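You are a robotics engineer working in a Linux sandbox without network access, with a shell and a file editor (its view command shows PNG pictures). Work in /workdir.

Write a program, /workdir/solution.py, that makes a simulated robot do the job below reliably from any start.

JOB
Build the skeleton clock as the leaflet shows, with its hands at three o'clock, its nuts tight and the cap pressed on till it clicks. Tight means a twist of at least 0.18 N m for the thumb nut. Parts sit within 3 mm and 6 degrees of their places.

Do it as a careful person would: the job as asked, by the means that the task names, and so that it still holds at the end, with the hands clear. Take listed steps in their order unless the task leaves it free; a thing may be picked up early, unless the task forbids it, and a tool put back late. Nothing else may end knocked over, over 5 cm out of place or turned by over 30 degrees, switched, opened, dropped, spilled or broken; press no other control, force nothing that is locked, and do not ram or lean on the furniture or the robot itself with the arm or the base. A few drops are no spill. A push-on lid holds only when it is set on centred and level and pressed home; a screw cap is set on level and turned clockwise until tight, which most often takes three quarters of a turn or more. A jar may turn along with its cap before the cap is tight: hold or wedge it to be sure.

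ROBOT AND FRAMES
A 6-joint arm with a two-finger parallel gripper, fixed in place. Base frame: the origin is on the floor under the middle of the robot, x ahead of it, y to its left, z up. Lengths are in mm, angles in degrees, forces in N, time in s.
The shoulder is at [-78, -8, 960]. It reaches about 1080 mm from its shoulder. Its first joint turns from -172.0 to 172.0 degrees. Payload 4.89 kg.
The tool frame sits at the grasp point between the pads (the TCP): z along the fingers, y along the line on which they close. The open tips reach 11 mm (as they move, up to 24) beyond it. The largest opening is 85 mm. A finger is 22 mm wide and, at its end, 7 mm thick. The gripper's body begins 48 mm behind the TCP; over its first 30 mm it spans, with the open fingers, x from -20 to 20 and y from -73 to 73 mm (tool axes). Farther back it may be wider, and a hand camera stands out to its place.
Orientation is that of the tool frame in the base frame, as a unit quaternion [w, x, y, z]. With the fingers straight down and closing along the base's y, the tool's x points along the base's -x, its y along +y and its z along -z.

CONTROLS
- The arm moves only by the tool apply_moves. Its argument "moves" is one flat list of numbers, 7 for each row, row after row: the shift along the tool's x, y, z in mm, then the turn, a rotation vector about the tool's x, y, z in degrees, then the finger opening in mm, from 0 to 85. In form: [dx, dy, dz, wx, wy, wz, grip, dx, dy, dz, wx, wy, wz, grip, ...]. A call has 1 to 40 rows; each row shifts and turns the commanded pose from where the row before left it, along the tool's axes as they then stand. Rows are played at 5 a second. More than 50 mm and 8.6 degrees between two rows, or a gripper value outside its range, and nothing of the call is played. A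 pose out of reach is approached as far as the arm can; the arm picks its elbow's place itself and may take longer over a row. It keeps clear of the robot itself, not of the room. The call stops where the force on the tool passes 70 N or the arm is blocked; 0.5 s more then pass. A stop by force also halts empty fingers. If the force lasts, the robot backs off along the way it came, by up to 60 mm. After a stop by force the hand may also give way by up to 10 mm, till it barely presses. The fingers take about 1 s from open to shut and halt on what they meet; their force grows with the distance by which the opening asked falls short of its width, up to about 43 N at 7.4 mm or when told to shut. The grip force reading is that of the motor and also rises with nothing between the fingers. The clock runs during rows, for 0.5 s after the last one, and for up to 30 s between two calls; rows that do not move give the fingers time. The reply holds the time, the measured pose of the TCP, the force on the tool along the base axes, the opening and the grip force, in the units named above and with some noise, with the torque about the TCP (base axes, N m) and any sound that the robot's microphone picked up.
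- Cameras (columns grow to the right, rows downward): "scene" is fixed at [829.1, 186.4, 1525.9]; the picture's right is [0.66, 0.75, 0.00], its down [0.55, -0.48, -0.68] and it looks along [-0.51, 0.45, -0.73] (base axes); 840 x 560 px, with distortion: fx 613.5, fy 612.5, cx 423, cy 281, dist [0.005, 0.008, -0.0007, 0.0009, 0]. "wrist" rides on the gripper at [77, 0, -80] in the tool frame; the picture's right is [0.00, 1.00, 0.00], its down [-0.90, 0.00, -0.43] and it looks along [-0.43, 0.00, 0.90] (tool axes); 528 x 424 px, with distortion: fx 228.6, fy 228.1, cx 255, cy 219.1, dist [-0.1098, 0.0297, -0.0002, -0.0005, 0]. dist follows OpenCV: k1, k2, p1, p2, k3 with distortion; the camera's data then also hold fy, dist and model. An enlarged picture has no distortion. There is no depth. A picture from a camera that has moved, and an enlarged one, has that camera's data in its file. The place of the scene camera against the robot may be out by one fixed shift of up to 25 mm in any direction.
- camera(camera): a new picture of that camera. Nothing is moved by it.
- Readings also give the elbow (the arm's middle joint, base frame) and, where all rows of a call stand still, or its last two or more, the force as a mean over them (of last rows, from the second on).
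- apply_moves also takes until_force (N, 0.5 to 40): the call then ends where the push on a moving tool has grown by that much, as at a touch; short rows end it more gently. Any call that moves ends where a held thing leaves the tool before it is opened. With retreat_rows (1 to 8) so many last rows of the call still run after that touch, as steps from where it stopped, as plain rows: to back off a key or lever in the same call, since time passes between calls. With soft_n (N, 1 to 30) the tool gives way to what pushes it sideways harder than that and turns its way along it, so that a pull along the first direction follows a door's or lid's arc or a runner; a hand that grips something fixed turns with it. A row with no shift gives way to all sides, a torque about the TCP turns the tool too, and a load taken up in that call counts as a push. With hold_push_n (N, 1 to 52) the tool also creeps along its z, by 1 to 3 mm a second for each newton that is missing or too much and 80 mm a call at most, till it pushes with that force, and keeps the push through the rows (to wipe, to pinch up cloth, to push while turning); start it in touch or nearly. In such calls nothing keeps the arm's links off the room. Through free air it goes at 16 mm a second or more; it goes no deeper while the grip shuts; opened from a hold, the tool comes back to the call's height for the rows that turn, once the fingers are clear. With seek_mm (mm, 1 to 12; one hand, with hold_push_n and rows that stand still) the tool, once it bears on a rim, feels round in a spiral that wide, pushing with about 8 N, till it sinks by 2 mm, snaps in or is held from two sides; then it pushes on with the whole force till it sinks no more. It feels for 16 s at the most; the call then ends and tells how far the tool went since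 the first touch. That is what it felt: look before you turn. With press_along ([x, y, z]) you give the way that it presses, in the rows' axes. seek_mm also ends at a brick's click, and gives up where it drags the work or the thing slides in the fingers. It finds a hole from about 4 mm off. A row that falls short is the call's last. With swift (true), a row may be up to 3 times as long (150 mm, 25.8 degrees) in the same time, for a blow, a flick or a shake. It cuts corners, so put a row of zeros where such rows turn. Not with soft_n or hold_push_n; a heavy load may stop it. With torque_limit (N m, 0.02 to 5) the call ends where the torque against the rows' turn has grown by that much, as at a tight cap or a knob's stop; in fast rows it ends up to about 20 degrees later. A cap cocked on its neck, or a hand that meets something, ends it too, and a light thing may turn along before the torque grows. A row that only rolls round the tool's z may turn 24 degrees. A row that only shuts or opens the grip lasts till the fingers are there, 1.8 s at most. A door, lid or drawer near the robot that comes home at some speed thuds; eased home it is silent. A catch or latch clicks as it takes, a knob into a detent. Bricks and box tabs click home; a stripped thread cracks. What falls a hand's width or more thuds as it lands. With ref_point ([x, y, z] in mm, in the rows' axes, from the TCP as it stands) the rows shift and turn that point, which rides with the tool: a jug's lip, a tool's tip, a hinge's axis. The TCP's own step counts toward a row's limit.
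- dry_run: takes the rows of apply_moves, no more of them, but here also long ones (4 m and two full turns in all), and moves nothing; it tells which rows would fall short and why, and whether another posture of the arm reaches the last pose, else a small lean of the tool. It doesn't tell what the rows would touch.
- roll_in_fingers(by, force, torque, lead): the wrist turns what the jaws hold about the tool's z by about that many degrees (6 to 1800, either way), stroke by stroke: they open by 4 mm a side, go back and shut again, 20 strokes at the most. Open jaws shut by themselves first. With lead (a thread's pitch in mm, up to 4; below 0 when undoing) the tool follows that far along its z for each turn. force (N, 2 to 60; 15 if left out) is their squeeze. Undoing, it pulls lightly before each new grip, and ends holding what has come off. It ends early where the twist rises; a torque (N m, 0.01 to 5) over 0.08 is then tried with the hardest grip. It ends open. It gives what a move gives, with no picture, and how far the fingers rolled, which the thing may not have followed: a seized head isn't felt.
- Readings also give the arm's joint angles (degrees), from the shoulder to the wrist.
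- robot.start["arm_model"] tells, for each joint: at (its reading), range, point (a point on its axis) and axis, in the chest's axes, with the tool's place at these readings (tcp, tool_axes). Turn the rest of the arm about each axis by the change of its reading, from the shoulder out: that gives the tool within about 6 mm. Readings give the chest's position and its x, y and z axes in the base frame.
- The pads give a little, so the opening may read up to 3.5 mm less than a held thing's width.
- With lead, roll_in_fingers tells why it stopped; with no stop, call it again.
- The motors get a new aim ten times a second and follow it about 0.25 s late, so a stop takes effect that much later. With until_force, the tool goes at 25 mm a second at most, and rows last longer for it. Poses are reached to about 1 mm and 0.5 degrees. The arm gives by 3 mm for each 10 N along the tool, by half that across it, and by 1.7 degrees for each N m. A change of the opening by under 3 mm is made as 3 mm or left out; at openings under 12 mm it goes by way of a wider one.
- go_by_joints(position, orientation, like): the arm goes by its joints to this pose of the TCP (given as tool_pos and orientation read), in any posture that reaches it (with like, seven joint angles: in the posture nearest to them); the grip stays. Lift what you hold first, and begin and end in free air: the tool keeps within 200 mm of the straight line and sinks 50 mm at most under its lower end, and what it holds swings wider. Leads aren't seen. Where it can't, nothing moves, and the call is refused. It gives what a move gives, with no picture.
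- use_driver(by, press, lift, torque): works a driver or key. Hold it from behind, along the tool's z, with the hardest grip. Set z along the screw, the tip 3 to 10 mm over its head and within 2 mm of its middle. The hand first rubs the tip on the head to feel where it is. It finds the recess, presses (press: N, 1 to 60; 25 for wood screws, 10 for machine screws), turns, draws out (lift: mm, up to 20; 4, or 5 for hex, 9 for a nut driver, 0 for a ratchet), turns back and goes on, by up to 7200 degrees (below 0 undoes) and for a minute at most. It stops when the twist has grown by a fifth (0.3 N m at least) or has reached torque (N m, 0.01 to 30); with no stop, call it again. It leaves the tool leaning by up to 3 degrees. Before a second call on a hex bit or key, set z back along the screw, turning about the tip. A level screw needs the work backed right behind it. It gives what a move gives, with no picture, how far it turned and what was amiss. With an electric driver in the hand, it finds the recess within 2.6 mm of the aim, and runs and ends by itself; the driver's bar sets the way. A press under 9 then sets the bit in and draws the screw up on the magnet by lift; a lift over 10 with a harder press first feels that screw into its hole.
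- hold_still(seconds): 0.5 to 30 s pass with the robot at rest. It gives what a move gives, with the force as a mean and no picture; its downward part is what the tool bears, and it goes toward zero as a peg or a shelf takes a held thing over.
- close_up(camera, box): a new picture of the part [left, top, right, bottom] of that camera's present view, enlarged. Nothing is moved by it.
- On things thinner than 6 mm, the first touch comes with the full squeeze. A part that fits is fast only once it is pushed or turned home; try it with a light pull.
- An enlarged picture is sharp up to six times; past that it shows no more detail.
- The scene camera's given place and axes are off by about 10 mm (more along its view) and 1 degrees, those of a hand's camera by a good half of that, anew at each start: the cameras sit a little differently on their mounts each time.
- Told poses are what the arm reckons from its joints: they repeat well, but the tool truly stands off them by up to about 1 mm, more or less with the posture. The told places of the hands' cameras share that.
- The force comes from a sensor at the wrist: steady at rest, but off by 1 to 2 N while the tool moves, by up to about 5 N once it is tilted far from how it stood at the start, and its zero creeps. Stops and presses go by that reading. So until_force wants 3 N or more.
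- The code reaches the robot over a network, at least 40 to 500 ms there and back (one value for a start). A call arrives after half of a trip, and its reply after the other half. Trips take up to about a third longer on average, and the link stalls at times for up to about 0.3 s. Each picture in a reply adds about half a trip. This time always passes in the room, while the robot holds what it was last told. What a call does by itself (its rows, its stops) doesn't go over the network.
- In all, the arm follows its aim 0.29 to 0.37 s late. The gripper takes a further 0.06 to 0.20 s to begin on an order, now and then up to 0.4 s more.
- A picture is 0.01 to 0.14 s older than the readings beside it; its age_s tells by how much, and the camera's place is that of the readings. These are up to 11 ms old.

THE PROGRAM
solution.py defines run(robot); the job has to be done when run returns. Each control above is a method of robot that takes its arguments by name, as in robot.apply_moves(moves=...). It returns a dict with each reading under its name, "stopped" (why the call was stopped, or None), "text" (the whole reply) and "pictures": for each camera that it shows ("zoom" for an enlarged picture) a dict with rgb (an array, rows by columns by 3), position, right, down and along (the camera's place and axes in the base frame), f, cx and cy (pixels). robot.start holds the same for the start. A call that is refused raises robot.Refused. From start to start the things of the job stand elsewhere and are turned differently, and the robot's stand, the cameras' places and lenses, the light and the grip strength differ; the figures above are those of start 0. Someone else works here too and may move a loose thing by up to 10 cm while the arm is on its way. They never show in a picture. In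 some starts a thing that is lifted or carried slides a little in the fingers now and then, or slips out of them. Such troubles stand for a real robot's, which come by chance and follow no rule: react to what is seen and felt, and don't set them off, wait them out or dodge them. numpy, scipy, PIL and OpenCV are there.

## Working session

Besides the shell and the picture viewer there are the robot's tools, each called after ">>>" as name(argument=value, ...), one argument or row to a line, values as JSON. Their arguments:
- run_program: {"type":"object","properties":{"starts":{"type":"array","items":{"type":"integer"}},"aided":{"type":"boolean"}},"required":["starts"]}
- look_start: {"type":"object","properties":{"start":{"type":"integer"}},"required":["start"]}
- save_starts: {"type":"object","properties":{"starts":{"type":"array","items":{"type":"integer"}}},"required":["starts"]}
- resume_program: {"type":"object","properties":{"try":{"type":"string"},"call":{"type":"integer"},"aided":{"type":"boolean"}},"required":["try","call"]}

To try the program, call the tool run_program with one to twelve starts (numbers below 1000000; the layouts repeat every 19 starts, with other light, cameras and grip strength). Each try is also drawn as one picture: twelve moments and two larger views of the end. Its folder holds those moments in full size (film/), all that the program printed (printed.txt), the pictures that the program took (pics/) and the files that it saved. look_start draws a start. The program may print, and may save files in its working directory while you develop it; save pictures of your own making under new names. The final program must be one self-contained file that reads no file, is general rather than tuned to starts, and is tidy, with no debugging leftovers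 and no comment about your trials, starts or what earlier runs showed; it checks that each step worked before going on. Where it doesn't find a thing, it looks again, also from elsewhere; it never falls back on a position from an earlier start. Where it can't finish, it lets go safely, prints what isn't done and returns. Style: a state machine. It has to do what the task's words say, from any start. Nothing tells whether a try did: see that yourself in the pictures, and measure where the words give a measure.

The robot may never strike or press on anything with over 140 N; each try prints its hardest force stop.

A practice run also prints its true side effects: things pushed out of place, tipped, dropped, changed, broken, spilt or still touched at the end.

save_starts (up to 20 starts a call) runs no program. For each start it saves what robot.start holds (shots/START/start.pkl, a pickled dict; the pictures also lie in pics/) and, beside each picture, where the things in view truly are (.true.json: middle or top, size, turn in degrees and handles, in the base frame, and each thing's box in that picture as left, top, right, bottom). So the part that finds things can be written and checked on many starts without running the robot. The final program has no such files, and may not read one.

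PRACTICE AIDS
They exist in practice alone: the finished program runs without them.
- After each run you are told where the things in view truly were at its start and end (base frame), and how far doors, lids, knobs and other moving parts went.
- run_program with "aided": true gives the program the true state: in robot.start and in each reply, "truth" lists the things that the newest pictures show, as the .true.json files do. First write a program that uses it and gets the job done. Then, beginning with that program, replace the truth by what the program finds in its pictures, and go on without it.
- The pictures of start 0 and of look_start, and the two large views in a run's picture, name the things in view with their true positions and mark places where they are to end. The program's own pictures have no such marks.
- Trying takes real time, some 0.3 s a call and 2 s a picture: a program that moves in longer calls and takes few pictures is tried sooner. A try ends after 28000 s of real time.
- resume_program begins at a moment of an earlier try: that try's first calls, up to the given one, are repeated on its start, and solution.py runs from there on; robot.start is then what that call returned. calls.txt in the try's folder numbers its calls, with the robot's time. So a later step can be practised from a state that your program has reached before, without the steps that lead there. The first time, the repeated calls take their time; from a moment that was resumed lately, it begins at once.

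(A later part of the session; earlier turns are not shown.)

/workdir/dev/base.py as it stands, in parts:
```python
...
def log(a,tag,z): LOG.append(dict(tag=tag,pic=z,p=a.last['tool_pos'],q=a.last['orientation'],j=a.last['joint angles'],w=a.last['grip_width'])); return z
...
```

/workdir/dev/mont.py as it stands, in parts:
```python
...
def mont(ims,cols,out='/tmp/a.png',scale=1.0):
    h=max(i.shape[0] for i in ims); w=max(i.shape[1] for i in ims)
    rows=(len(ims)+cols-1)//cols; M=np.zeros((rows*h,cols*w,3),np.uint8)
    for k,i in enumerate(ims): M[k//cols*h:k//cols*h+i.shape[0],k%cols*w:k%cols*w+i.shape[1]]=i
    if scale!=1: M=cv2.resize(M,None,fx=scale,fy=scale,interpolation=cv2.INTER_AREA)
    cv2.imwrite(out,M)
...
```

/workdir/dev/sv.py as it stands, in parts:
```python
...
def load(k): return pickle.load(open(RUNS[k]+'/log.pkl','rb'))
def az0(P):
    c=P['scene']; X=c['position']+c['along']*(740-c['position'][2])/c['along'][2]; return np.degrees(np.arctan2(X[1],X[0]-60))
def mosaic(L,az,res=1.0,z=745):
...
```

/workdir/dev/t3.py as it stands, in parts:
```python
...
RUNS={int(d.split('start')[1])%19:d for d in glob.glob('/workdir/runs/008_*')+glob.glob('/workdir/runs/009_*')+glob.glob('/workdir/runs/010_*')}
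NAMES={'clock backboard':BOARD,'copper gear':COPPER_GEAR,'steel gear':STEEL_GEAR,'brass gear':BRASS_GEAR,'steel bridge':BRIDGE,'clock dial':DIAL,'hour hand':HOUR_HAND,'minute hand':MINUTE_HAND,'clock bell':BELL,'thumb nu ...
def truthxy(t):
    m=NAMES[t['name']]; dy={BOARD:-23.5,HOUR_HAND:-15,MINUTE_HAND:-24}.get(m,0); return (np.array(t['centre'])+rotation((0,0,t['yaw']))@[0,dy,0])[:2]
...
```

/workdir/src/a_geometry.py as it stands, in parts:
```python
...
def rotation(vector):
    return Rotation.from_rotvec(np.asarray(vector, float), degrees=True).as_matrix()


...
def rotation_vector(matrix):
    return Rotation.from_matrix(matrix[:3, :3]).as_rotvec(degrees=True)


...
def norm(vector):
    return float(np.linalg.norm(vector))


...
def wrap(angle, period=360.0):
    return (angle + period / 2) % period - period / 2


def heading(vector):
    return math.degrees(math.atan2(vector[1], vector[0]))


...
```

```bash
cd /workdir; ls runs/018_start26 runs/018_start26/film | head -40; cat runs/018_start26/printed.txt | cut -c1-600 | head -40; cat dev/cal1.py dev/t5.py dev/t6.py dev/show.py dev/mont.py
```

```text
runs/018_start26:
calls.txt
film
film.png
pics
printed.txt
solution.py

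runs/018_start26/film:
00_0s.png
01_12s.png
02_24s.png
03_41s.png
04_55s.png
05_69s.png
06_82s.png
07_96s.png
08_110s.png
09_130s.png
10_151s.png
11_164s.png
Traceback (most recent call last):
  File "solution.py", line 136, in run
    print(out,stop[:40]); R=quat_R(a.last['orientation'])
              ~~~~^^^^^
TypeError: 'NoneType' object is not subscriptable
import sys; sys.path.insert(0,'/workdir/dev')
from cal0 import *
np.set_printoptions(suppress=True,linewidth=200,precision=3)
A=[];b=[]
for l in L:
    R=quat_R(l['q']); A.append(np.hstack([R,np.eye(3)])); b.append(l['pic']['position']-l['p'])
A=np.vstack(A);b=np.concatenate(b); x=np.linalg.lstsq(A,b,rcond=None)[0]; print('mount+offset',x,(A@x-b).std())
r=(A@x-b).reshape(-1,3); print(r[::6])
B=np.array([372,747,757.]); Rb=Rz(-5)
S=np.array([[-84,14,0],[84,14,0],[-84,-101,0],[84,-101,0.]])
def screw(p,P,rad):
    res=0.1; o=ortho(p,P,Rb,rad,res).astype(np.float32).min(2)
    t=cv2.morphologyEx(o,cv2.MORPH_TOPHAT,np.ones((91,91),np.uint8))
    yy,xx=np.mgrid[-45:46,-45:46]*res; rr=np.hypot(xx,yy)
    k=((rr>1.5)&(rr<2.7))*1.;k/=k.sum(); k2=((rr>3.4)&(rr<4.4))|(rr<1.1); k=k-k2/k2.sum()
    c=cv2.filter2D(o,-1,k.astype(np.float32),borderType=cv2.BORDER_REPLICATE); i,j=np.unravel_index(c.argmax(),c.shape)
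    if c.max()<45 or min(i,j,len(o)-1-i,len(o)-1-j)<30: return None
    d=lambda a,b,c:0.5*(a-c)/(a-2*b+c)
    Q=P+Rb@[(j+d(*c[i,j-1:j+2]))*res-rad,rad-(i+d(*c[i-1:i+2,j]))*res,0]
    return project(p,Q)[0]
x=np.zeros(6); P=B+S@Rb.T
for it,rad in enumerate((14,7)):
    obs=[]
    for i,l in enumerate(L[:48]):
        if l['tag']=='boardfull': continue
        p=fix(l['pic'],x)
        for k in range(4):
            uv=project(p,P[k])[0]
            if 25<uv[0]<500 and 25<uv[1]<400:
                u=screw(p,P[k],rad)
                if u is not None: obs.append((i,k,u))
    def res(y):
        Q=y[6:].reshape(4,3); out=[]
        for i,k,u in obs:
            p=fix(L[i]['pic'],y[:6]); out.append((project(p,Q[k])[0]-u)*((Q[k]-p['position'])@p['along'])/p['f'])
        return np.concatenate(out)
    s=least_squares(res,np.r_[x,P.ravel()],loss='soft_l1',f_scale=0.2); x=s.x[:6]; P=s.x[6:].reshape(4,3)
    print(len(obs),x,np.median(abs(s.fun)),s.fun.std()); print(P); print((P-P.mean(0))@Rb)
for (i,k,u),r in zip(obs,s.fun.reshape(-1,2)):
    if L[i]['tag']=='board': print(i//6,k,r,end=' | ')
pickle.dump((x,P),open('/tmp/cal.pkl','wb'))
from t3 import *
ERR=pickle.load(open('/tmp/err.pkl','rb'))
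def get(k):
    V,TR,c=survey(k)
    for v in V: v.camera=v.camera@ERR[k]
    return V,TR
def one(k):
    V,TR=get(k); out=[f'{k}']; t0=time.time(); C=[]
    for m in NAMES.values(): C+=candidates(m,V,shift(z=739.6),(0,) if m is BOARD else span(0,21,3))
    C.sort(key=lambda s:-s.score); acc=[]
    for s in C:
        if s.score>0.3 and not any(a.covers(s.top) for a in acc): acc.append(s)
    pickle.dump([(s.model.name,s.pose,s.score) for s in acc],open(f'/tmp/acc{k}.pkl','wb'))
    for m in NAMES.values():
        A=[a for a in acc if a.model is m]; tr=[truthxy(t) for t in TR if NAMES[t['name']] is m]
        good=[max([a.score for a in A if norm(a.pose[:2,3]-x)<9]+[0]) for x in tr]
        bad=[a.score for a in A if min(norm(a.pose[:2,3]-x) for x in tr)>=9]
        out.append(f"{m.name[:4]} {'/'.join('%d'%(100*g) for g in good)}"+(f":{int(100*bad[0])}" if bad else '')+('!!' if bad and bad[0]>min(good)-0.05 or min(good)<0.4 else ''))
    return ' '.join(out)+f' {time.time()-t0:.0f}s'
if __name__=='__main__':
    from multiprocessing import Pool
    cv2.setNumThreads(1)
    with Pool(2) as p:
        for s in p.imap(one,[int(a) for a in sys.argv[1:]] or range(19)): print(s,flush=True)
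from t5 import *
M={m.name:m for m in NAMES.values()}; ims=[]
def crop(k,m,T,label):
    V,TR=get(k); vs=showing(m,T,V); 
    if not vs: vs=V
    P=carry(T,m.top); v=min(vs,key=lambda v:norm(v.camera[:2,3]-P[:2])); u=v.project(P); K=3
    A=np.array([[K,0,150-K*u[0]],[0,K,150-K*u[1]]]); w=View(cv2.warpAffine(v.rgb,A,(300,300)),v.focal*K,v.centre*K+A[:,2],v.camera,np.ones((300,300),np.float32))
    im=overlay(w,[(m,T)],COARSE); cv2.putText(im,f'{k} {label} n{len(vs)} z{T[2,3]-740:.0f} t{tilt_of(T):.0f}',(2,15),0,0.5,(0,0,255),1); return im
for k in range(19):
    V,TR=get(k)
    for n,T,s in pickle.load(open(f'/tmp/acc{k}.pkl','rb')):
        m=M[n]; ok=min(norm(T[:2,3]-truthxy(t)) for t in TR if NAMES[t['name']] is m)<9
        if (not ok and s>0.5) or (ok and s<0.57): ims.append(crop(k,m,T,f"{'ok' if ok else 'BAD'} {n[:6]} {s:.2f}"))
mont(ims,6,scale=0.9)
import sys,pickle,cv2; sys.path.insert(0,'/workdir/dev')
from mont import mont
L=pickle.load(open(sys.argv[1]+'/log.pkl','rb')); cols=int(sys.argv[2]); sc=float(sys.argv[3])
idx=[int(i) for i in sys.argv[4:]] or range(len(L))
ims=[]
for i in idx:
    im=L[i]['pic']['rgb'][:,:,::-1].copy(); cv2.putText(im,f"{i} {L[i]['tag']}",(5,25),0,0.8,(0,0,255),2); ims.append(im)
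mont(ims,cols,'/tmp/a.png',sc)
import sys,cv2,numpy as np
def mont(ims,cols,out='/tmp/a.png',scale=1.0):
    h=max(i.shape[0] for i in ims); w=max(i.shape[1] for i in ims)
    rows=(len(ims)+cols-1)//cols; M=np.zeros((rows*h,cols*w,3),np.uint8)
    for k,i in enumerate(ims): M[k//cols*h:k//cols*h+i.shape[0],k%cols*w:k%cols*w+i.shape[1]]=i
    if scale!=1: M=cv2.resize(M,None,fx=scale,fy=scale,interpolation=cv2.INTER_AREA)
    cv2.imwrite(out,M)
if __name__=='__main__':
    mont([cv2.imread(f) for f in sys.argv[3:]],int(sys.argv[2]),sys.argv[1])
```

View /workdir/runs/018_start26/film.png

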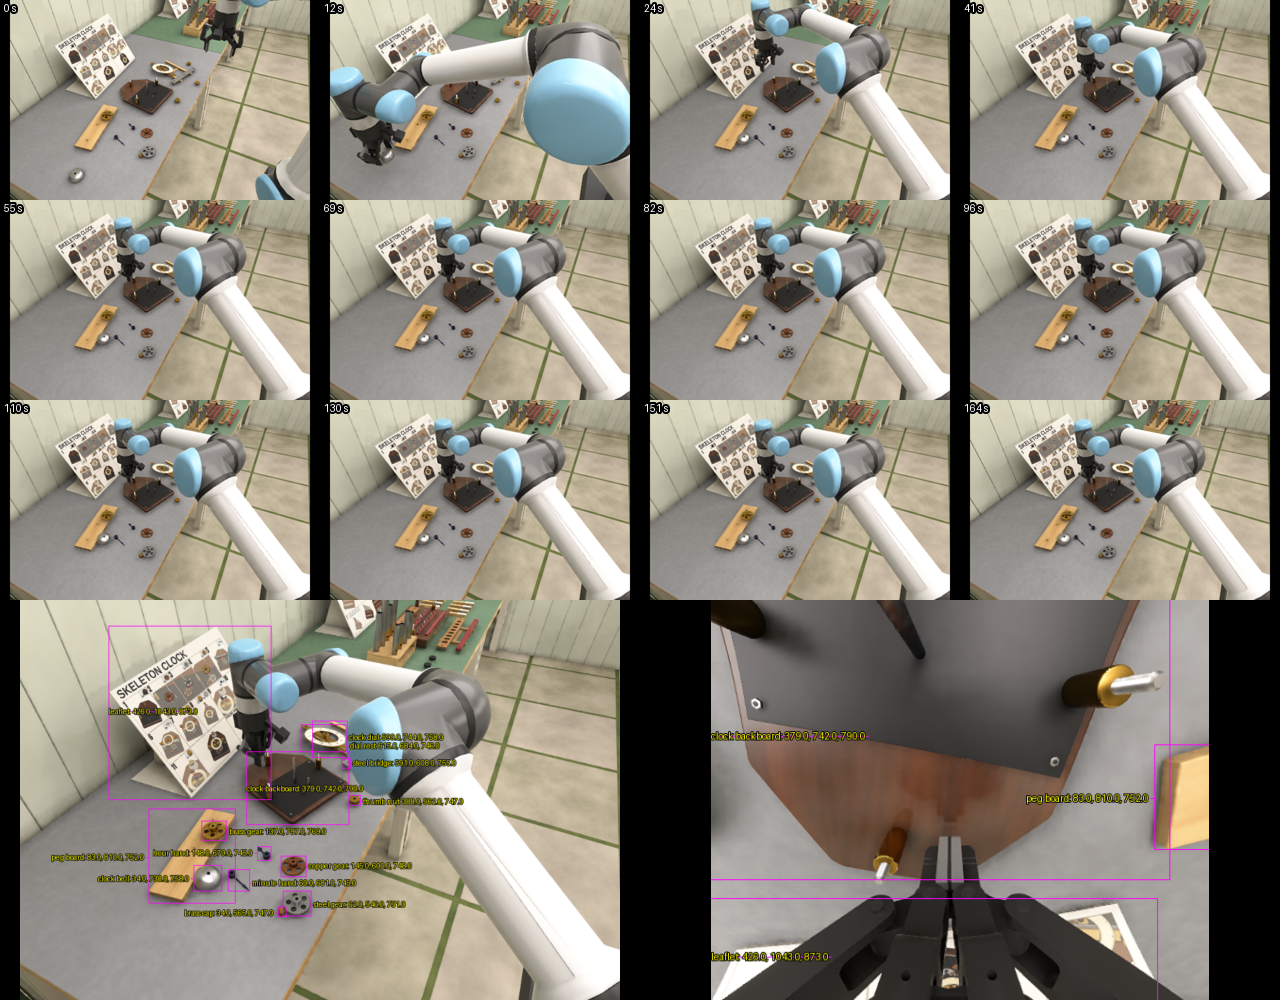

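```bash
cd /workdir; head -30 runs/018_start26/calls.txt | cut -c1-260; ls runs/018_start26/pics | head -20; echo; head -30 runs/017_start26/calls.txt | cut -c1-200; cat runs/017_start26/printed.txt | cut -c1-400 | head -30; cat runs/016_start26/printed.txt | cut -c1-300 | head -30
```

```text
1 4.4 s apply_moves
2 6.2 s apply_moves
3 8.2 s apply_moves
4 10.5 s apply_moves
5 12.2 s apply_moves
6 14.2 s apply_moves
7 16.6 s apply_moves
8 16.8 s close_up
9 18.4 s apply_moves
10 18.6 s close_up
11 21.0 s apply_moves
12 22.4 s apply_moves
13 22.6 s close_up
14 23.6 s apply_moves
15 26.1 s apply_moves
16 27.9 s apply_moves
17 29.7 s apply_moves
18 31.3 s apply_moves
19 32.7 s apply_moves
20 32.8 s close_up
21 35.3 s apply_moves
22 36.9 s apply_moves
23 37.1 s close_up
24 39.5 s apply_moves
25 39.7 s close_up
26 41.2 s apply_moves
27 43.6 s apply_moves
28 48.1 s apply_moves
29 50.5 s apply_moves
30 54.9 s apply_moves
000_scene.json
000_scene.png
000_wrist.json
000_wrist.png
010_zoom.json
010_zoom.png
013_zoom.json
013_zoom.png
016_zoom.json
016_zoom.png
025_zoom.json
025_zoom.png
029_zoom.json
029_zoom.png
031_zoom.json
031_zoom.png

1 1.6 s apply_moves
2 5.2 s apply_moves
3 7.0 s apply_moves
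4 8.9 s apply_moves
5 10.5 s apply_moves
6 12.3 s apply_moves
7 12.4 s close_up
8 14.7 s apply_moves
9 16.5 s apply_moves
10 16.6 s close_up
11 20.1 s apply_moves
12 20.2 s close_up
13 22.1 s apply_moves
14 23.7 s apply_moves
15 23.9 s close_up
16 24.9 s apply_moves
17 27.6 s apply_moves
18 29.4 s apply_moves
19 31.2 s apply_moves
20 32.6 s apply_moves
21 34.2 s apply_moves
22 34.3 s close_up
23 37.2 s apply_moves
24 38.8 s apply_moves
25 38.9 s close_up
26 43.2 s apply_moves
27 43.3 s close_up
28 45.6 s apply_moves
29 47.3 s apply_moves
30 47.4 s close_up
round 4.199999999999932 [0.33007785 0.47425768 5.51275849]
touch 291.1 z 128.9 dxy [ 0.2 -0.3] F [-0.5, 0.2, 0.4] Tz 0.02 w 0.0 29.8 None {}
[(102.2, 0.6), (101.1, 0.7), (99.3, 0.0), (99.2, 2.7), (99.2, 6.8), (99.1, 8.6), (99.1, 10.5), (99.1, 14.3), (99.1, 16.6), (99.1, 20.5), (99.1, 22.0), (99.1, 26.1), (99.1, 27.7), (99.1, 31.4), (99.0, 33.7), (99.0, 37.3)]
grip 318.4 z 80.9 dxy [ 0.1 -0.1] F [-0.3, 0.1, 0.7] Tz 0.0 w 24.4 36.6 None {}
[(0.7, 0.18), (1.0, 0.24), (1.7, 0.17), (2.4, 0.23), (3.1, 0.17), (3.7, 0.23), (4.4, 0.17), (5.1, 0.29), (9.3, 0.35), (13.2, 0.38), (17.0, 0.3), (21.4, 0.24)]
[(21.3, -0.08), (20.7, -0.12), (19.9, -0.15), (19.4, -0.15), (18.5, -0.1), (17.9, -0.13), (17.0, -0.11), (16.5, -0.04), (12.5, -0.06), (8.7, -0.16), (4.9, -0.28), (0.5, -0.23)]
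down 111.9 z 20.8 dxy [0.4 0. ] F [-0.3, -0.1, 0.5] Tz 0.0 w 72.8 0.0 None {}
shut 114.2 z 20.9 dxy [0.4 0. ] F [-0.3, 0.3, 0.7] Tz 0.01 w 54.5 35.8 None {}
put want 48.1 124.7 z 52.4 dxy [0. 0.] F [0.1, 0.5, 0.9] Tz 0.01 w 54.0 34.0 stopped in row 11: the force on the tool changed by as much  {}
down 135.1 z 28.7 dxy [0.3 0.3] F [-0.2, 0.0, 0.1] Tz 0.01 w 44.0 0.1 None {}
shut 136.8 z 28.7 dxy [0.3 0.3] F [0.0, 0.2, 0.2] Tz 0.01 w 24.8 37.0 None {}
put want 78.4 144.3 z 87.9 dxy [0. 0.] F [0.4, 0.4, 1.1] Tz -0.01 w 24.8 36.9 stopped in row 5: the force on the tool changed by as much a {}
push 145.9 z 87.9 dxy [0.  0.1] F [0.8, -2.8, 2.5] Tz -0.01 w 24.8 37.5 None {}
turn0 148.3 z 87.4 dxy [ 0.  -0.1] F [0.0, -4.0, 3.9] Tz 0.04 w 24.8 36.6 None {}
turn1 155.0 z 84.9 dxy [ 0.  -0.5] F [0.7, -3.3, 0.0] Tz 0.0 w 25.2 36.2 None {}
turn2 161.6 z 84.4 dxy [ 0.  -0.8] F [0.0, -3.9, 2.0] Tz 0.0 w 25.2 36.8 None {}
turn3 168.3 z 83.4 dxy [-0.5 -0.1] F [0.3, -3.2, 0.2] Tz 0.02 w 24.4 36.9 None {}
turn4 174.7 z 83.0 dxy [-0.1 -0.7] F [0.1, -3.7, 2.1] Tz 0.0 w 25.2 36.6 None {}
turn5 181.6 z 82.1 dxy [-0.3 -0.3] F [0.0, -4.0, 1.4] Tz 0.03 w 25.2 36.8 None {}
turn6 188.8 z 80.8 dxy [-0.2 -0.4] F [0.4, -3.1, -0.2] Tz 0.01 w 24.4 36.6 None {}
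turn7 195.1 z 80.3 dxy [ 0.1 -0.6] F [0.3, -3.8, 0.4] Tz 0.04 w 25.2 36.3 None {}
turn8 201.7 z 79.5 dxy [-0.2 -0.6] F [0.5, -3.1, 0.1] Tz 0.04 w 25.2 37.0 None {}
turn9 208.2 z 78.4 dxy [-0.2 -0.5] F [0.1, -3.8, 0.2] Tz 0.02 w 24.4 36.9 None {}
turn10 214.4 z 77.6 dxy [ 0.  -0.6] F [0.4, -3.5, -0.2] Tz 0.02 w 25.2 36.6 None {}
turn11 220.6 z 77.0 dxy [-0.1 -0.6] F [-0.6, -4.2, 0.2] Tz 0.02 w 25.2 36.5 None {}
turn12 227.3 z 76.3 dxy [-0.2 -0.3] F [-0.1, -3.2, 0.0] Tz 0.02 w 24.4 36.9 None {}
turn13 233.4 z 76.2 dxy [0. 0.] F [-0.7, 0.8, 0.3] Tz -0.13 w 24.4 36.9 stopped in row 7: the torque grew by the amount asked; the c {}
down 245.3 z 26.7 dxy [ 0.2 -0.2] F [-0.4, 0.5, 0.5] Tz 0.01 w 30.4 0.0 None {}
shut 247.0 z 26.7 dxy [ 0.2 -0.2] F [0.1, 0.1, 1.0] Tz 0.0 w 14.8 36.9 None {}
put want 116.4 255.6 z 119.5 dxy [0. 0.] F [-0.1, 0.4, 1.3] Tz 0.01 w 14.8 36.7 stopped in row 8: the force on the tool changed by as much a {}
press 257.0 z 119.4 dxy [0. 0.] F [-0.3, 0.1, 4.3] Tz 0.02 w 14.8 36.9 None {}
press 258.2 z 119.4 dxy [0.1 0.1] F [-0.6, -0.4, 6.2] Tz 0.02 w 14.8 37.2 None {}
press 259.4 z 119.3 dxy [0.2 0.1] F [-1.1, -1.0, 8.1] Tz 0.01 w 14.8 36.6 None {}
press 260.6 z 119.3 dxy [0.3 0.1] F [-1.4, -2.2, 12.2] Tz 0.02 w 14.8 37.2 None {}
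press 261.8 z 119.2 dxy [0.3 0. ] F [-1.7, -2.7, 14.0] Tz 0.01 w 14.8 36.7 None {}
press 263.1 z 118.6 dxy [0.5 0. ] F [-2.0, -2.6, 16.4] Tz 0.01 w 14.8 36.4 None {}
```

View /tmp/a.png

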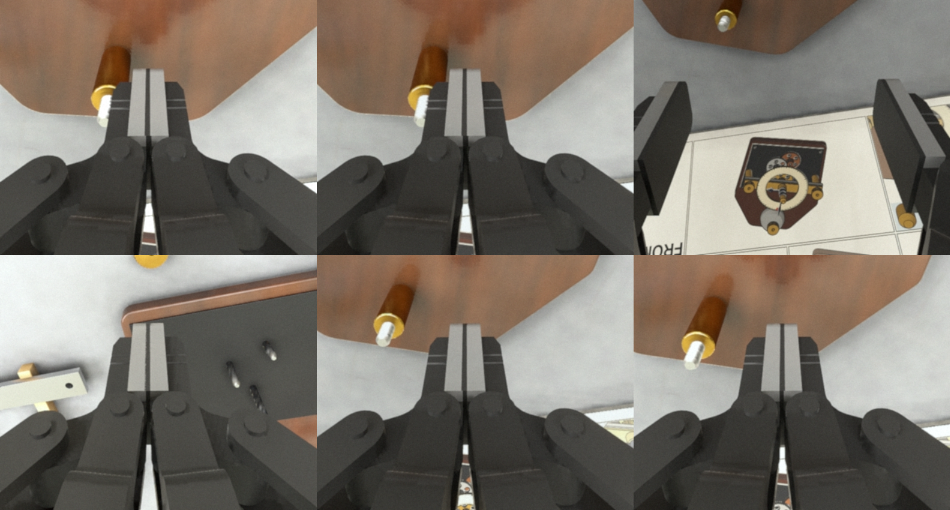

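```bash
cd /workdir; ls shots | tr '\n' ' '; ls shots/0 shots/0/pics; python3 - <<'E'
import json,glob
f=sorted(glob.glob('shots/0/pics/*scene*.true.json'))[0]
d=json.load(open(f)); 
for t in (d if isinstance(d,list) else d.get('things',d)): print(t)
E
cat dev/t3.py dev/sv.py
```

```text
0 1 10 11 12 13 14 15 16 17 18 19 2 20 21 3 37 38 4 5 6 7 8 9 shots/0:
pics
start.pkl

shots/0/pics:
000_scene.json
000_scene.png
000_scene.true.json
000_wrist.json
000_wrist.png
000_wrist.true.json
{'name': 'clock backboard', 'centre': [372.0, 747.0, 790.0], 'size': [200.0, 244.0, 99.0], 'yaw': -5.0, 'tilt': 0, 'foot_top_z': [740.0, 839.0], 'box': [407, 230, 567, 351]}
{'name': 'copper gear', 'centre': [179.0, 698.0, 748.0], 'size': [49.0, 49.0, 16.0], 'yaw': 32.0, 'tilt': 0, 'foot_top_z': [740.0, 756.0], 'box': [387, 225, 416, 246]}
{'name': 'steel gear', 'centre': [150.0, 780.0, 765.0], 'size': [51.0, 51.0, 23.0], 'yaw': -133.0, 'tilt': 0, 'foot_top_z': [754.0, 777.0], 'box': [410, 189, 439, 210]}
{'name': 'brass gear', 'centre': [168.0, 870.0, 755.0], 'size': [53.0, 53.0, 30.0], 'yaw': -65.0, 'tilt': 0, 'foot_top_z': [740.0, 770.0], 'box': [451, 177, 481, 198]}
{'name': 'steel bridge', 'centre': [618.0, 791.0, 755.0], 'size': [192.0, 26.0, 6.0], 'yaw': -24.0, 'tilt': 0, 'foot_top_z': [752.0, 758.0], 'box': [597, 303, 679, 408]}
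{'name': 'clock dial', 'centre': [594.0, 505.0, 752.0], 'size': [190.0, 124.0, 14.0], 'yaw': 168.0, 'tilt': 15, 'foot_top_z': [727.0, 777.0], 'box': [445, 399, 542, 527]}
{'name': 'hour hand', 'centre': [275.0, 554.0, 745.0], 'size': [16.0, 46.0, 10.0], 'yaw': 110.0, 'tilt': 0, 'foot_top_z': [740.0, 750.0], 'box': [360, 300, 384, 313]}
{'name': 'minute hand', 'centre': [173.0, 570.0, 745.0], 'size': [16.0, 64.0, 10.0], 'yaw': 179.0, 'tilt': 0, 'foot_top_z': [740.0, 750.0], 'box': [327, 253, 358, 276]}
{'name': 'clock bell', 'centre': [45.0, 670.0, 750.0], 'size': [56.0, 56.0, 21.0], 'yaw': -22.0, 'tilt': 0, 'foot_top_z': [740.0, 761.0], 'box': [330, 192, 360, 216]}
{'name': 'thumb nut', 'centre': [496.0, 573.0, 747.0], 'size': [25.0, 25.0, 14.0], 'yaw': -10.0, 'tilt': 0, 'foot_top_z': [740.0, 754.0], 'box': [466, 373, 485, 392]}
{'name': 'thumb nut', 'centre': [620.0, 530.0, 748.0], 'size': [25.0, 25.0, 14.0], 'yaw': -24.0, 'tilt': 10, 'foot_top_z': [738.0, 758.0], 'box': [508, 449, 521, 471]}
{'name': 'thumb nut', 'centre': [613.0, 645.0, 747.0], 'size': [25.0, 25.0, 14.0], 'yaw': -91.0, 'tilt': 0, 'foot_top_z': [740.0, 754.0], 'box': [559, 398, 580, 417]}
{'name': 'brass cap', 'centre': [118.0, 708.0, 747.0], 'size': [15.0, 15.0, 15.0], 'yaw': 170.0, 'tilt': 0, 'foot_top_z': [740.0, 755.0], 'box': [381, 209, 389, 219]}
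from lib import *
RUNS={int(d.split('start')[1])%19:d for d in glob.glob('/workdir/runs/008_*')+glob.glob('/workdir/runs/009_*')+glob.glob('/workdir/runs/010_*')}
NAMES={'clock backboard':BOARD,'copper gear':COPPER_GEAR,'steel gear':STEEL_GEAR,'brass gear':BRASS_GEAR,'steel bridge':BRIDGE,'clock dial':DIAL,'hour hand':HOUR_HAND,'minute hand':MINUTE_HAND,'clock bell':BELL,'thumb nut':NUT,'brass cap':CAP}
def truthxy(t):
    m=NAMES[t['name']]; dy={BOARD:-23.5,HOUR_HAND:-15,MINUTE_HAND:-24}.get(m,0); return (np.array(t['centre'])+rotation((0,0,t['yaw']))@[0,dy,0])[:2]
def survey(k):
    L,S,P=pickle.load(open(RUNS[k]+'/log.pkl','rb')); tiles=[l for l in L if l['tag']=='tile']
    px=np.concatenate([l['pic']['rgb'][::4,::4].reshape(-1,3) for l in tiles]).astype(float)+1
    ch=np.log(px/px[:,1:2]); c=np.median(ch,0)
    for r in (0.1,0.05,0.03): c=np.median(ch[abs(ch-c).max(1)<r],0)
    return [mkview(l['pic'],85,gain=np.exp(-c)) for l in tiles],[t for t in S['truth'] if t['name'] in NAMES],np.exp(c)
def one(k):
    V,TR,c=survey(k); out=[f'{k} cast {c}']; t0=time.time(); res={}
    for m in NAMES.values():
        C=[]
        for i,v in enumerate(V):
            for T in hypotheses(m,[v],shift(z=740),(0,) if m is BOARD else (0,7,14),m.max_tilt,keep=4 if m is NUT else 2):
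                T=refine(m,T,[v],[3,3,3,5,5,5],fine=False); C.append((rate(m,T,[v]),T,i))
        C.sort(key=lambda c:-c[0]); res[m.name]=C
        tr=[truthxy(t) for t in TR if NAMES[t['name']] is m]
        good=[max([c[0] for c in C if norm(c[1][:2,3]-x)<14]+[0]) for x in tr]
        bad=[c for c in C if min(norm(c[1][:2,3]-x) for x in tr)>=14]
        out.append(f"{m.name[:6]} {'/'.join('%d'%(100*g) for g in good)}:{int(100*bad[0][0]) if bad else 0}"+('!!' if bad and bad[0][0]>min(good)-0.05 or min(good)<0.4 else ''))
    pickle.dump(res,open(f'/tmp/det{k}.pkl','wb'))
    return ' '.join(out)+f' {time.time()-t0:.0f}s'
if __name__=='__main__':
    from multiprocessing import Pool
    cv2.setNumThreads(1)
    with Pool(2) as p:
        for s in p.imap(one,[int(a) for a in sys.argv[1:]] or range(19)): print(s,flush=True)
import sys,glob,json; sys.path.insert(0,'/workdir/dev')
from base import *; from mont import mont
RUNS={int(d.split('start')[1])%19:d for d in glob.glob('/workdir/runs/008_*')+glob.glob('/workdir/runs/009_*')+glob.glob('/workdir/runs/010_*')}
def load(k): return pickle.load(open(RUNS[k]+'/log.pkl','rb'))
def az0(P):
    c=P['scene']; X=c['position']+c['along']*(740-c['position'][2])/c['along'][2]; return np.degrees(np.arctan2(X[1],X[0]-60))
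def mosaic(L,az,res=1.0,z=745):
    xs=np.arange(640,-640,-res); ys=np.arange(1200,330,-res); U,Vv=np.meshgrid(xs,ys)
    P=np.stack([Vv,U,0*U],-1).reshape(-1,3)@Rz(az).T+[60,0,z]
    out=np.zeros((len(ys),len(xs),3),np.uint8); best=np.full(U.shape,1e9)
    for l in L:
        p=l['pic']; uv=project(p,P).reshape(*U.shape,2).astype(np.float32); d=P-p['position']
        cost=(np.hypot(d[:,0],d[:,1])+(1000 if l['tag']=='wide' else 0)).reshape(U.shape)
        ok=(uv[...,0]>0)&(uv[...,0]<527)&(uv[...,1]>0)&(uv[...,1]<(423 if l['tag']=='tile' else 262))&((d@p['along']).reshape(U.shape)>0.55*np.linalg.norm(d,axis=1).reshape(U.shape))&(cost<best)
        out[ok]=cv2.remap(p['rgb'],uv[...,0],uv[...,1],cv2.INTER_LINEAR)[ok]; best[ok]=cost[ok]
    return out
if __name__=='__main__':
    for k in map(int,sys.argv[1:]):
        L,S,P=load(k); cv2.imwrite(f'/tmp/m{k}.png',mosaic(L,az0(P))[:,:,::-1])
```

```bash
cd /workdir/dev; cat > t7.py <<'E'
from t3 import *
for k in range(19):
    L,S,P=pickle.load(open(RUNS[k]+'/log.pkl','rb'))
    T={}
    for t in S['truth']: T.setdefault(t['name'],[]).append(t)
    if k==0: print(S.keys(),P.keys(),[ (n,v[0]['size']) for n,v in T.items() if n not in NAMES])
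    b=T['clock backboard'][0]; O=truthxy(b); R=rotation((0,0,b['yaw']))[:2,:2]
    s=f"{k} board {O.round()} r{norm(O-[60,0]):.0f} yaw-az {wrap(b['yaw']+90-heading(O-[60,0])):.0f} bellr {norm(O+R@[0,108]-[60,0]):.0f} pil {norm(O+R@[83,0]-[60,0]):.0f} {norm(O+R@[-83,0]-[60,0]):.0f}"
    if 'leaflet' in T:
        l=T['leaflet'][0]; Rl=rotation((0,0,l['yaw']))[:2,:2]; c=np.array(l['centre'][:2])
        pts={t['name'][:9]+str(i):truthxy(t) for n in T if n in NAMES for i,t in enumerate(T[n])}; pts['bellpost']=O+R@[0,108]; pts['pl']=O+R@[83,0]; pts['pr']=O-R@[83,0]
        loc={n:(p-c)@Rl for n,p in pts.items()}
        near=sorted(loc,key=lambda n:norm(np.maximum(abs(loc[n])-np.array([l['size'][0]/2,0]),0)))[:2]
        s+=f" leaf {l['centre']} r{norm(c-[60,0]):.0f} {l['size']} yaw {l['yaw']} t{l['tilt']} "+' '.join(f'{n}{loc[n].round()}' for n in near)
    print(s)
E
python3 t7.py
```

```text
dict_keys(['stopped', 'text', 'time_s', 'tool_pos', 'orientation', 'contact_force', 'ft_torque', 'grip_width', 'gripper_force', 'joint angles', 'elbow', 'chest position', 'chest axes', 'truth', 'arm_model']) dict_keys(['scene', 'wrist']) []
0 board [370. 724.] r787 yaw-az 18 bellr 890 pil 817 765
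1 board [726. 347.] r751 yaw-az 25 bellr 850 pil 790 719
2 board [767. 304.] r769 yaw-az 27 bellr 867 pil 810 736
3 board [353. 648.] r711 yaw-az 25 bellr 810 pil 750 679
4 board [850. 372.] r873 yaw-az -72 bellr 912 pil 795 953
5 board [696. 341.] r722 yaw-az -161 bellr 620 pil 699 753
6 board [829. 337.] r840 yaw-az -61 bellr 898 pil 769 913
7 board [357. 714.] r773 yaw-az 16 bellr 878 pil 799 755
8 board [744. 416.] r800 yaw-az 11 bellr 907 pil 820 789
9 board [715. 276.] r711 yaw-az 28 bellr 808 pil 754 676
10 board [805. 430.] r860 yaw-az 22 bellr 961 pil 894 833
11 board [760. 371.] r792 yaw-az 9 bellr 899 pil 810 784
12 board [773. 401.] r818 yaw-az 17 bellr 922 pil 845 798
13 board [454. 704.] r806 yaw-az 31 bellr 900 pil 852 766
14 board [813. 248.] r793 yaw-az -159 bellr 693 pil 767 826
15 board [784. 309.] r787 yaw-az 16 bellr 891 pil 814 768
16 board [650. 253.] r642 yaw-az 19 bellr 745 pil 673 620
17 board [240. 868.] r886 yaw-az -153 bellr 791 pil 852 926
18 board [803. 224.] r776 yaw-az 34 bellr 868 pil 826 733
```

```bash
cd /workdir/dev; python3 - <<'E'
from sv import *
ims=[]
for k in range(19):
    L,S,P=load(k); m=mosaic(L,az0(P),res=3.0)[:,:,::-1].copy(); cv2.putText(m,str(k),(5,25),0,0.8,(0,0,255),2); ims.append(m)
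mont(ims,4,'/tmp/a.png',1.0); print(ims[0].shape)
E
```

```text
(290, 427, 3)
```

View /tmp/a.png

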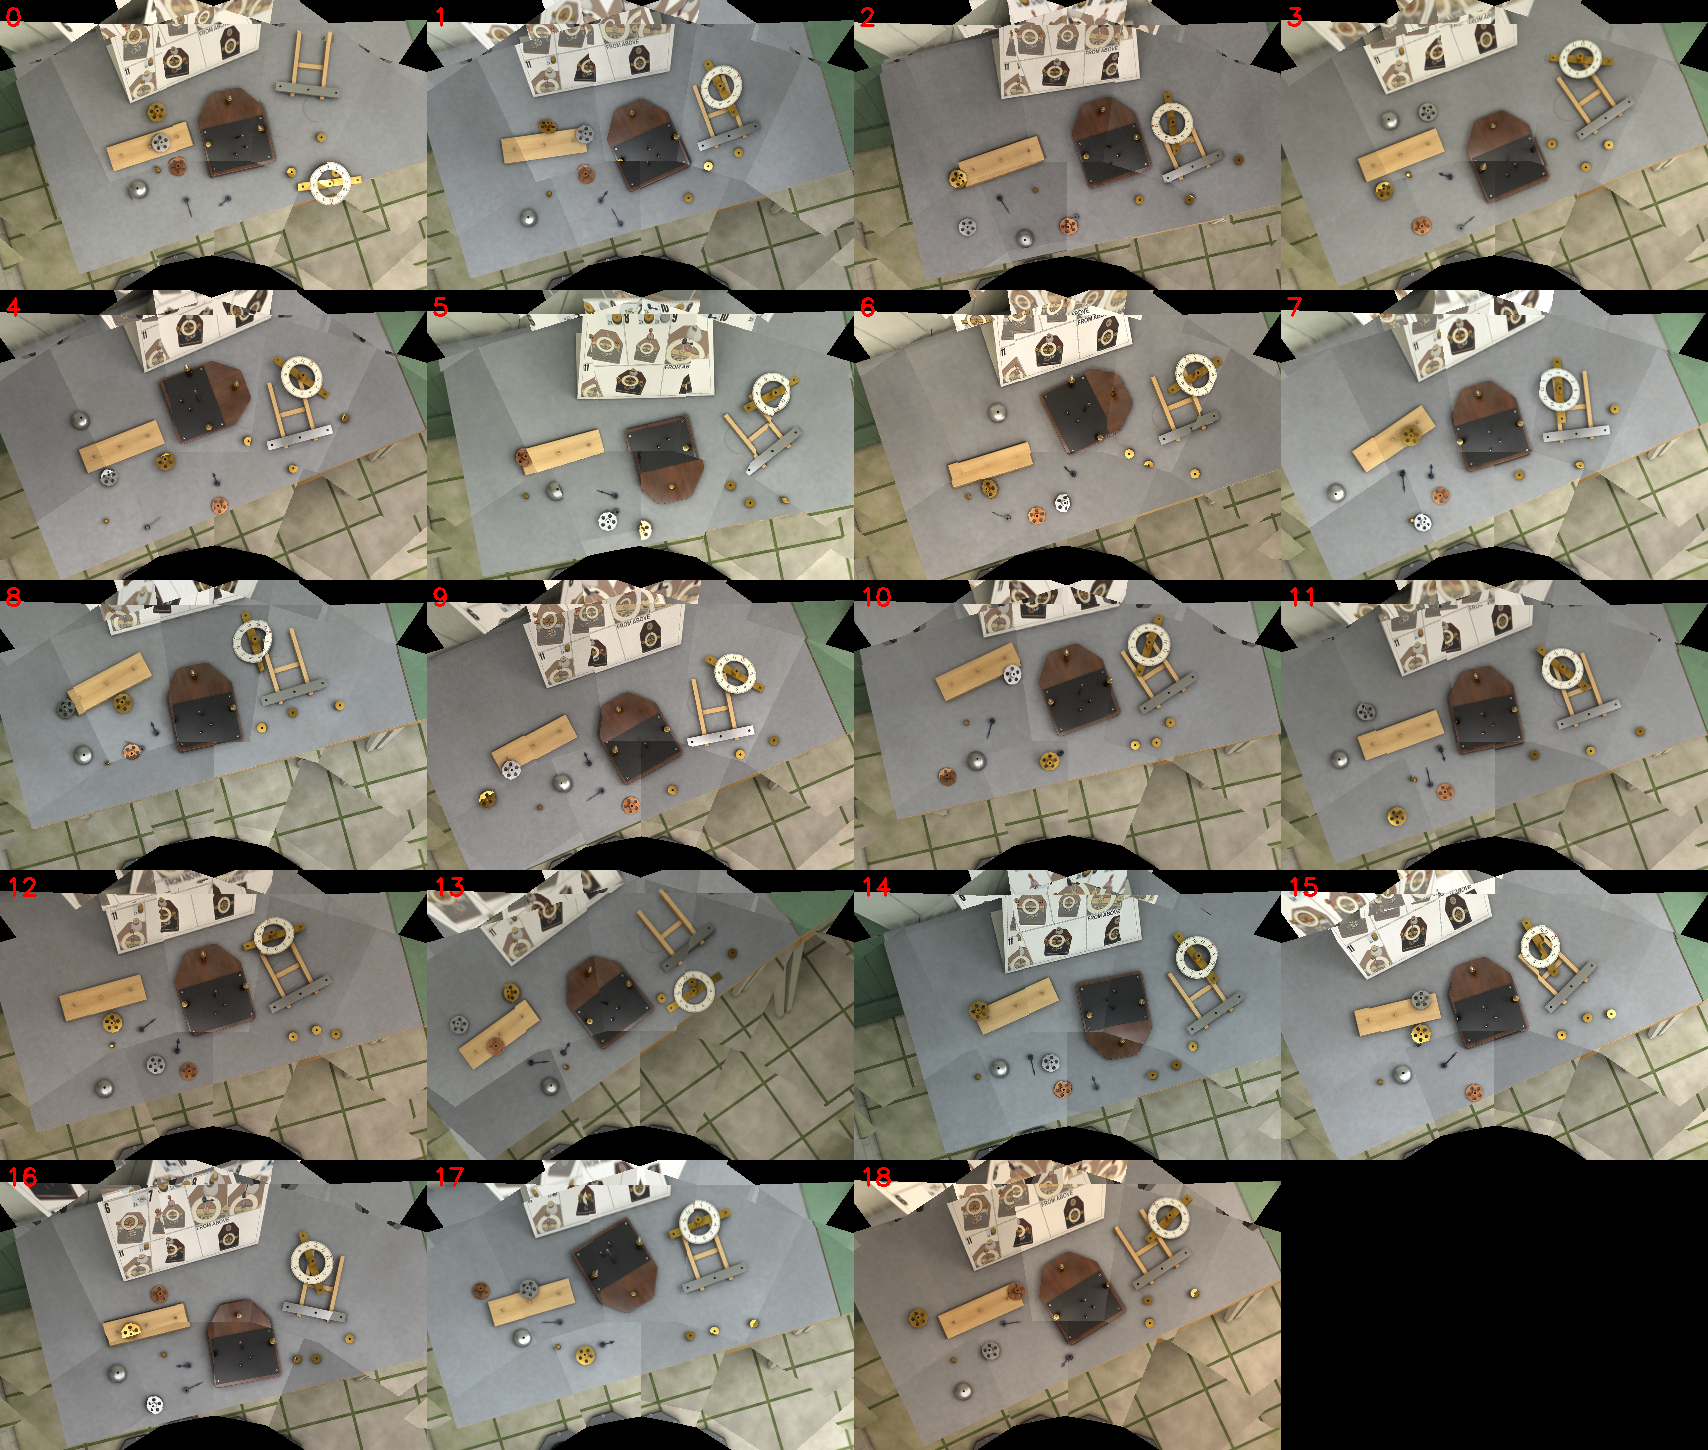

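```bash
cd /workdir/dev; python3 - <<'E'
from t3 import *
L=pickle.load(open('/workdir/runs/005_start0/log.pkl','rb'))
for l in L[:8]:
    p=l['pic']; q=l['q']; R=Rotation.from_quat([*q[1:],q[0]]).as_matrix(); C=np.stack([p['right'],p['down'],p['along']],1)
    print(l['tag'],p['rgb'].shape,rotation_vector(CAMERA[:3,:3].T@R.T@C),round(p['f'],1),round(p['cx'],1),round(p['cy'],1),abs(C.T@C-np.eye(3)).max())
print({k:(v if k!='rgb' else 0) for k,v in L[0]['pic'].items()})
S=pickle.load(open('/workdir/shots/0/start.pkl','rb')); print({k:(v if k!='rgb' else 0) for k,v in S['pictures']['wrist'].items()}); print(S['text'][:600]); print(S['arm_model'])
E
grep -h "stopped" ../runs/01*/printed.txt | sed 's/.*stopped/stopped/' | cut -c1-200 | sort | uniq -c | sort -rn | head
```

```text
boardfull (424, 528, 3) [-0.1   0.05  0.03] 228.6 255.0 219.1 0.0001223099999999906
board (425, 528, 3) [-0.1   0.04  0.03] 396.4 262.9 408.1 8.953999999983253e-05
pins (425, 528, 3) [-0.1   0.04  0.03] 773.8 263.1 552.5 8.953999999983253e-05
pillar (425, 528, 3) [-0.1   0.04  0.03] 1193.5 -205.3 573.6 8.953999999983253e-05
pillar (425, 528, 3) [-0.1   0.04  0.03] 1200.2 733.2 576.6 8.953999999983253e-05
pillar (425, 528, 3) [-0.1   0.04  0.03] 1456.2 263.9 133.8 8.953999999983253e-05
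boardfull (424, 528, 3) [-0.07  0.06  0.06] 228.6 255.0 219.1 0.0001049300000000063
board (425, 528, 3) [-0.07  0.06  0.06] 439.7 264.6 166.9 0.0001049300000000063
{'position': array([ 370. ,  718.4, 1019.4]), 'right': array([-1.  ,  0.09, -0.  ]), 'down': array([0.08, 0.9 , 0.43]), 'along': array([ 0.04,  0.43, -0.9 ]), 'f': 228.6, 'cx': 255.0, 'cy': 219.1, 'fy': 228.1, 'dist': array([-0.11,  0.03, -0.  , -0.  ,  0.  ]), 'model': 'radial', 'age_s': 0.016, 'rgb': 0}
{'position': array([-175.4,  435.7, 1121.4]), 'right': array([-0.,  1., -0.]), 'down': array([0.9 , 0.  , 0.43]), 'along': array([ 0.43, -0.  , -0.9 ]), 'f': 228.6, 'cx': 255.0, 'cy': 219.1, 'fy': 228.1, 'dist': array([-0.11,  0.03, -0.  , -0.  ,  0.  ]), 'model': 'radial', 'age_s': 0.036, 'rgb': 0}
time_s: 0.0
tool_pos: [-99.8, 434.6, 1042.1]
orientation: [0.0, 0.0, 1.0, -0.001]
contact_force: [0.0, 0.0, 0.0]
ft_torque: [0.0, 0.0, 0.0]
grip_width: 85.2
gripper_force: 0.1
joint angles: [93.3, -4.8, 0.0, 109.5, 104.6, 90.0, 93.3]
elbow: [55.0, -36.0, 1383.1]
chest position: [-0.1, -0.2, 959.9]
chest axes: [[1.0, 0.0, 0.0], [0.0, 1.0, 0.0], [0.0, 0.0, 1.0]]
{'at': [93.32, -4.85, 0.0, 109.51, 104.61, 89.96, 93.3], 'range': [[-170.0, 170.0], [-95.0, 112.0], [0.0, 0.0], [2.0, 164.0], [-66.0, 273.0], [-170.0, 170.0], [-175.0, 175.0]], 'point': [[60.0, 0.0, 0.0], [-77.8, -8.0, 0.0], [-77.8, -8.0, 0.0], [55.1, -36.3, 423.5], [33.1, 342.3, 324.2], [-93.7, 335.0, 324.2], [-99.6, 434.7, 224.2]], 'axis': [[0.0, 0.0, 1.0], [-0.9983, -0.058, 0.0], [0.0, 0.0, 0.0], [-0.9983, -0.058, 0.0], [0.9983, 0.058, 0.0], [0.058, -0.9983, 0.0009], [-0.0007, -0.001, -1.0]], 'slides': [False, False, False, False, False, False, False], 'tcp': [-99.7, 434.5, 82.1], 'tool_axes': [[-1.0, -0.0003, 0.0007], [-0.0004, 1.0, -0.001], [-0.0007, -0.001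, -1.0]]}
      3 stopped in row 5: the force on the tool changed by as much a {}
      2 stopped in row 22: the force on the tool changed by as much  {}
      1 stopped in row 8: the force on the tool changed by as much a {}
      1 stopped in row 7: the torque grew by the amount asked; the c {}
      1 stopped in row 5: the force on the tool changed by as much as was asked; the commanded pose now lies on the row's line, as far along as the tool got
      1 stopped in row 5': "the force on the tool changed by as much as was asked; the commanded pose now lies on the row's line, as far along as the tool got"}
      1 stopped in row 21: the force on the tool changed by as much as was asked; the commanded pose now lies on the row's line, as far along as the tool got
      1 stopped in row 21': "the force on the tool changed by as much as was asked; the commanded pose now lies on the row's line, as far along as the tool got"}
      1 stopped in row 11: the force on the tool changed by as much  {}
```

```bash
cd /workdir/dev; python3 - <<'E'
import pickle,glob
for f in sorted(glob.glob('/workdir/shots/*/start.pkl')):
    S=pickle.load(open(f,'rb')); w=S['pictures']['wrist']; print(f.split('/')[3],S['chest position'],S['arm_model']['point'][0],S['tool_pos'],S['joint angles'][4:],w['f'],w['rgb'].shape[:2],S['grip_width'])
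E
```

```text
0 [-0.1, -0.2, 959.9] [60.0, 0.0, 0.0] [-99.8, 434.6, 1042.1] [104.6, 90.0, 93.3] 228.6 (424, 528) 85.2
1 [0.1, 0.1, 959.8] [60.0, 0.0, 0.0] [211.6, 518.1, 1070.8] [100.3, 90.0, 59.3] 228.6 (424, 528) 85.2
10 [-0.1, -0.1, 959.9] [60.0, 0.0, 0.0] [253.2, 535.0, 1047.4] [103.3, 90.0, 56.6] 228.6 (424, 528) 85.2
11 [0.2, -0.0, 959.9] [60.0, 0.0, 0.0] [100.4, 451.7, 1078.9] [98.9, 90.0, 67.7] 228.6 (424, 528) 85.0
12 [-0.0, 0.1, 960.1] [60.0, 0.0, 0.0] [276.3, 420.5, 1004.6] [110.7, 90.1, 46.3] 228.6 (424, 528) 85.2
13 [-0.1, -0.1, 960.2] [60.0, 0.0, 0.0] [533.6, 244.0, 1115.6] [93.9, 90.0, 12.7] 228.6 (424, 528) 85.2
14 [0.1, -0.1, 959.9] [60.0, 0.0, 0.0] [428.3, 226.5, 1025.7] [106.7, 90.1, 13.6] 228.6 (424, 528) 85.2
15 [-0.2, -0.0, 960.1] [60.0, 0.0, 0.0] [588.5, -157.9, 1071.6] [100.1, 90.0, -30.7] 228.6 (424, 528) 85.0
16 [0.2, -0.0, 959.9] [60.0, 0.0, 0.0] [425.1, 339.1, 1071.3] [100.4, 90.0, 27.3] 228.6 (424, 528) 85.2
17 [0.1, -0.0, 960.0] [60.0, 0.0, 0.0] [-89.6, 469.9, 984.2] [113.8, 90.0, 91.9] 228.6 (424, 528) 85.2
18 [-0.0, 0.1, 960.0] [60.0, 0.0, 0.0] [526.8, 191.9, 1084.9] [98.6, 90.0, 6.9] 228.6 (424, 528) 85.3
19 [-0.1, 0.1, 960.1] [60.0, 0.0, 0.0] [-175.4, 476.6, 1027.7] [106.8, 90.0, 101.8] 228.6 (424, 528) 85.2
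2 [0.2, -0.1, 960.0] [60.0, 0.0, 0.0] [557.5, -60.8, 1074.9] [100.0, 90.0, -22.5] 228.6 (424, 528) 85.3
20 [0.1, 0.1, 959.8] [60.0, 0.0, 0.0] [636.6, -57.8, 1056.7] [101.5, 90.1, -19.2] 228.6 (424, 528) 85.1
21 [-0.0, 0.1, 959.8] [60.0, 0.0, 0.0] [277.6, 527.7, 1028.9] [105.9, 90.0, 54.0] 228.6 (424, 528) 85.0
3 [0.1, -0.0, 959.8] [60.0, 0.0, 0.0] [424.9, 378.6, 1101.6] [96.0, 90.0, 31.3] 228.6 (424, 528) 85.1
37 [0.0, 0.1, 960.0] [60.0, 0.0, 0.0] [546.3, 106.7, 1121.6] [93.3, 90.0, -3.4] 228.6 (424, 528) 85.1
38 [-0.0, -0.1, 960.1] [60.0, 0.0, 0.0] [-171.8, 462.0, 1096.5] [96.8, 90.0, 101.7] 228.6 (424, 528) 85.2
4 [-0.0, -0.0, 960.0] [60.0, 0.0, 0.0] [538.1, -21.3, 1008.7] [109.9, 90.0, -18.9] 228.6 (424, 528) 85.1
5 [-0.1, -0.1, 959.8] [60.0, 0.0, 0.0] [552.9, 90.7, 1037.4] [105.6, 90.0, -5.1] 228.6 (424, 528) 85.1
6 [0.1, -0.2, 959.9] [60.0, 0.0, 0.0] [540.7, 40.2, 1074.2] [100.1, 89.9, -11.4] 228.6 (424, 528) 85.1
7 [-0.1, 0.1, 960.1] [60.0, 0.0, 0.0] [481.1, 307.9, 1072.2] [100.4, 89.9, 21.3] 228.6 (424, 528) 85.2
8 [-0.1, 0.1, 960.1] [60.0, 0.0, 0.0] [342.8, 288.8, 1115.4] [92.1, 89.8, 26.3] 228.6 (424, 528) 85.3
9 [-0.0, 0.2, 960.0] [60.0, 0.0, 0.0] [558.9, -44.3, 1117.2] [93.8, 90.1, -20.5] 228.6 (424, 528) 85.2
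```

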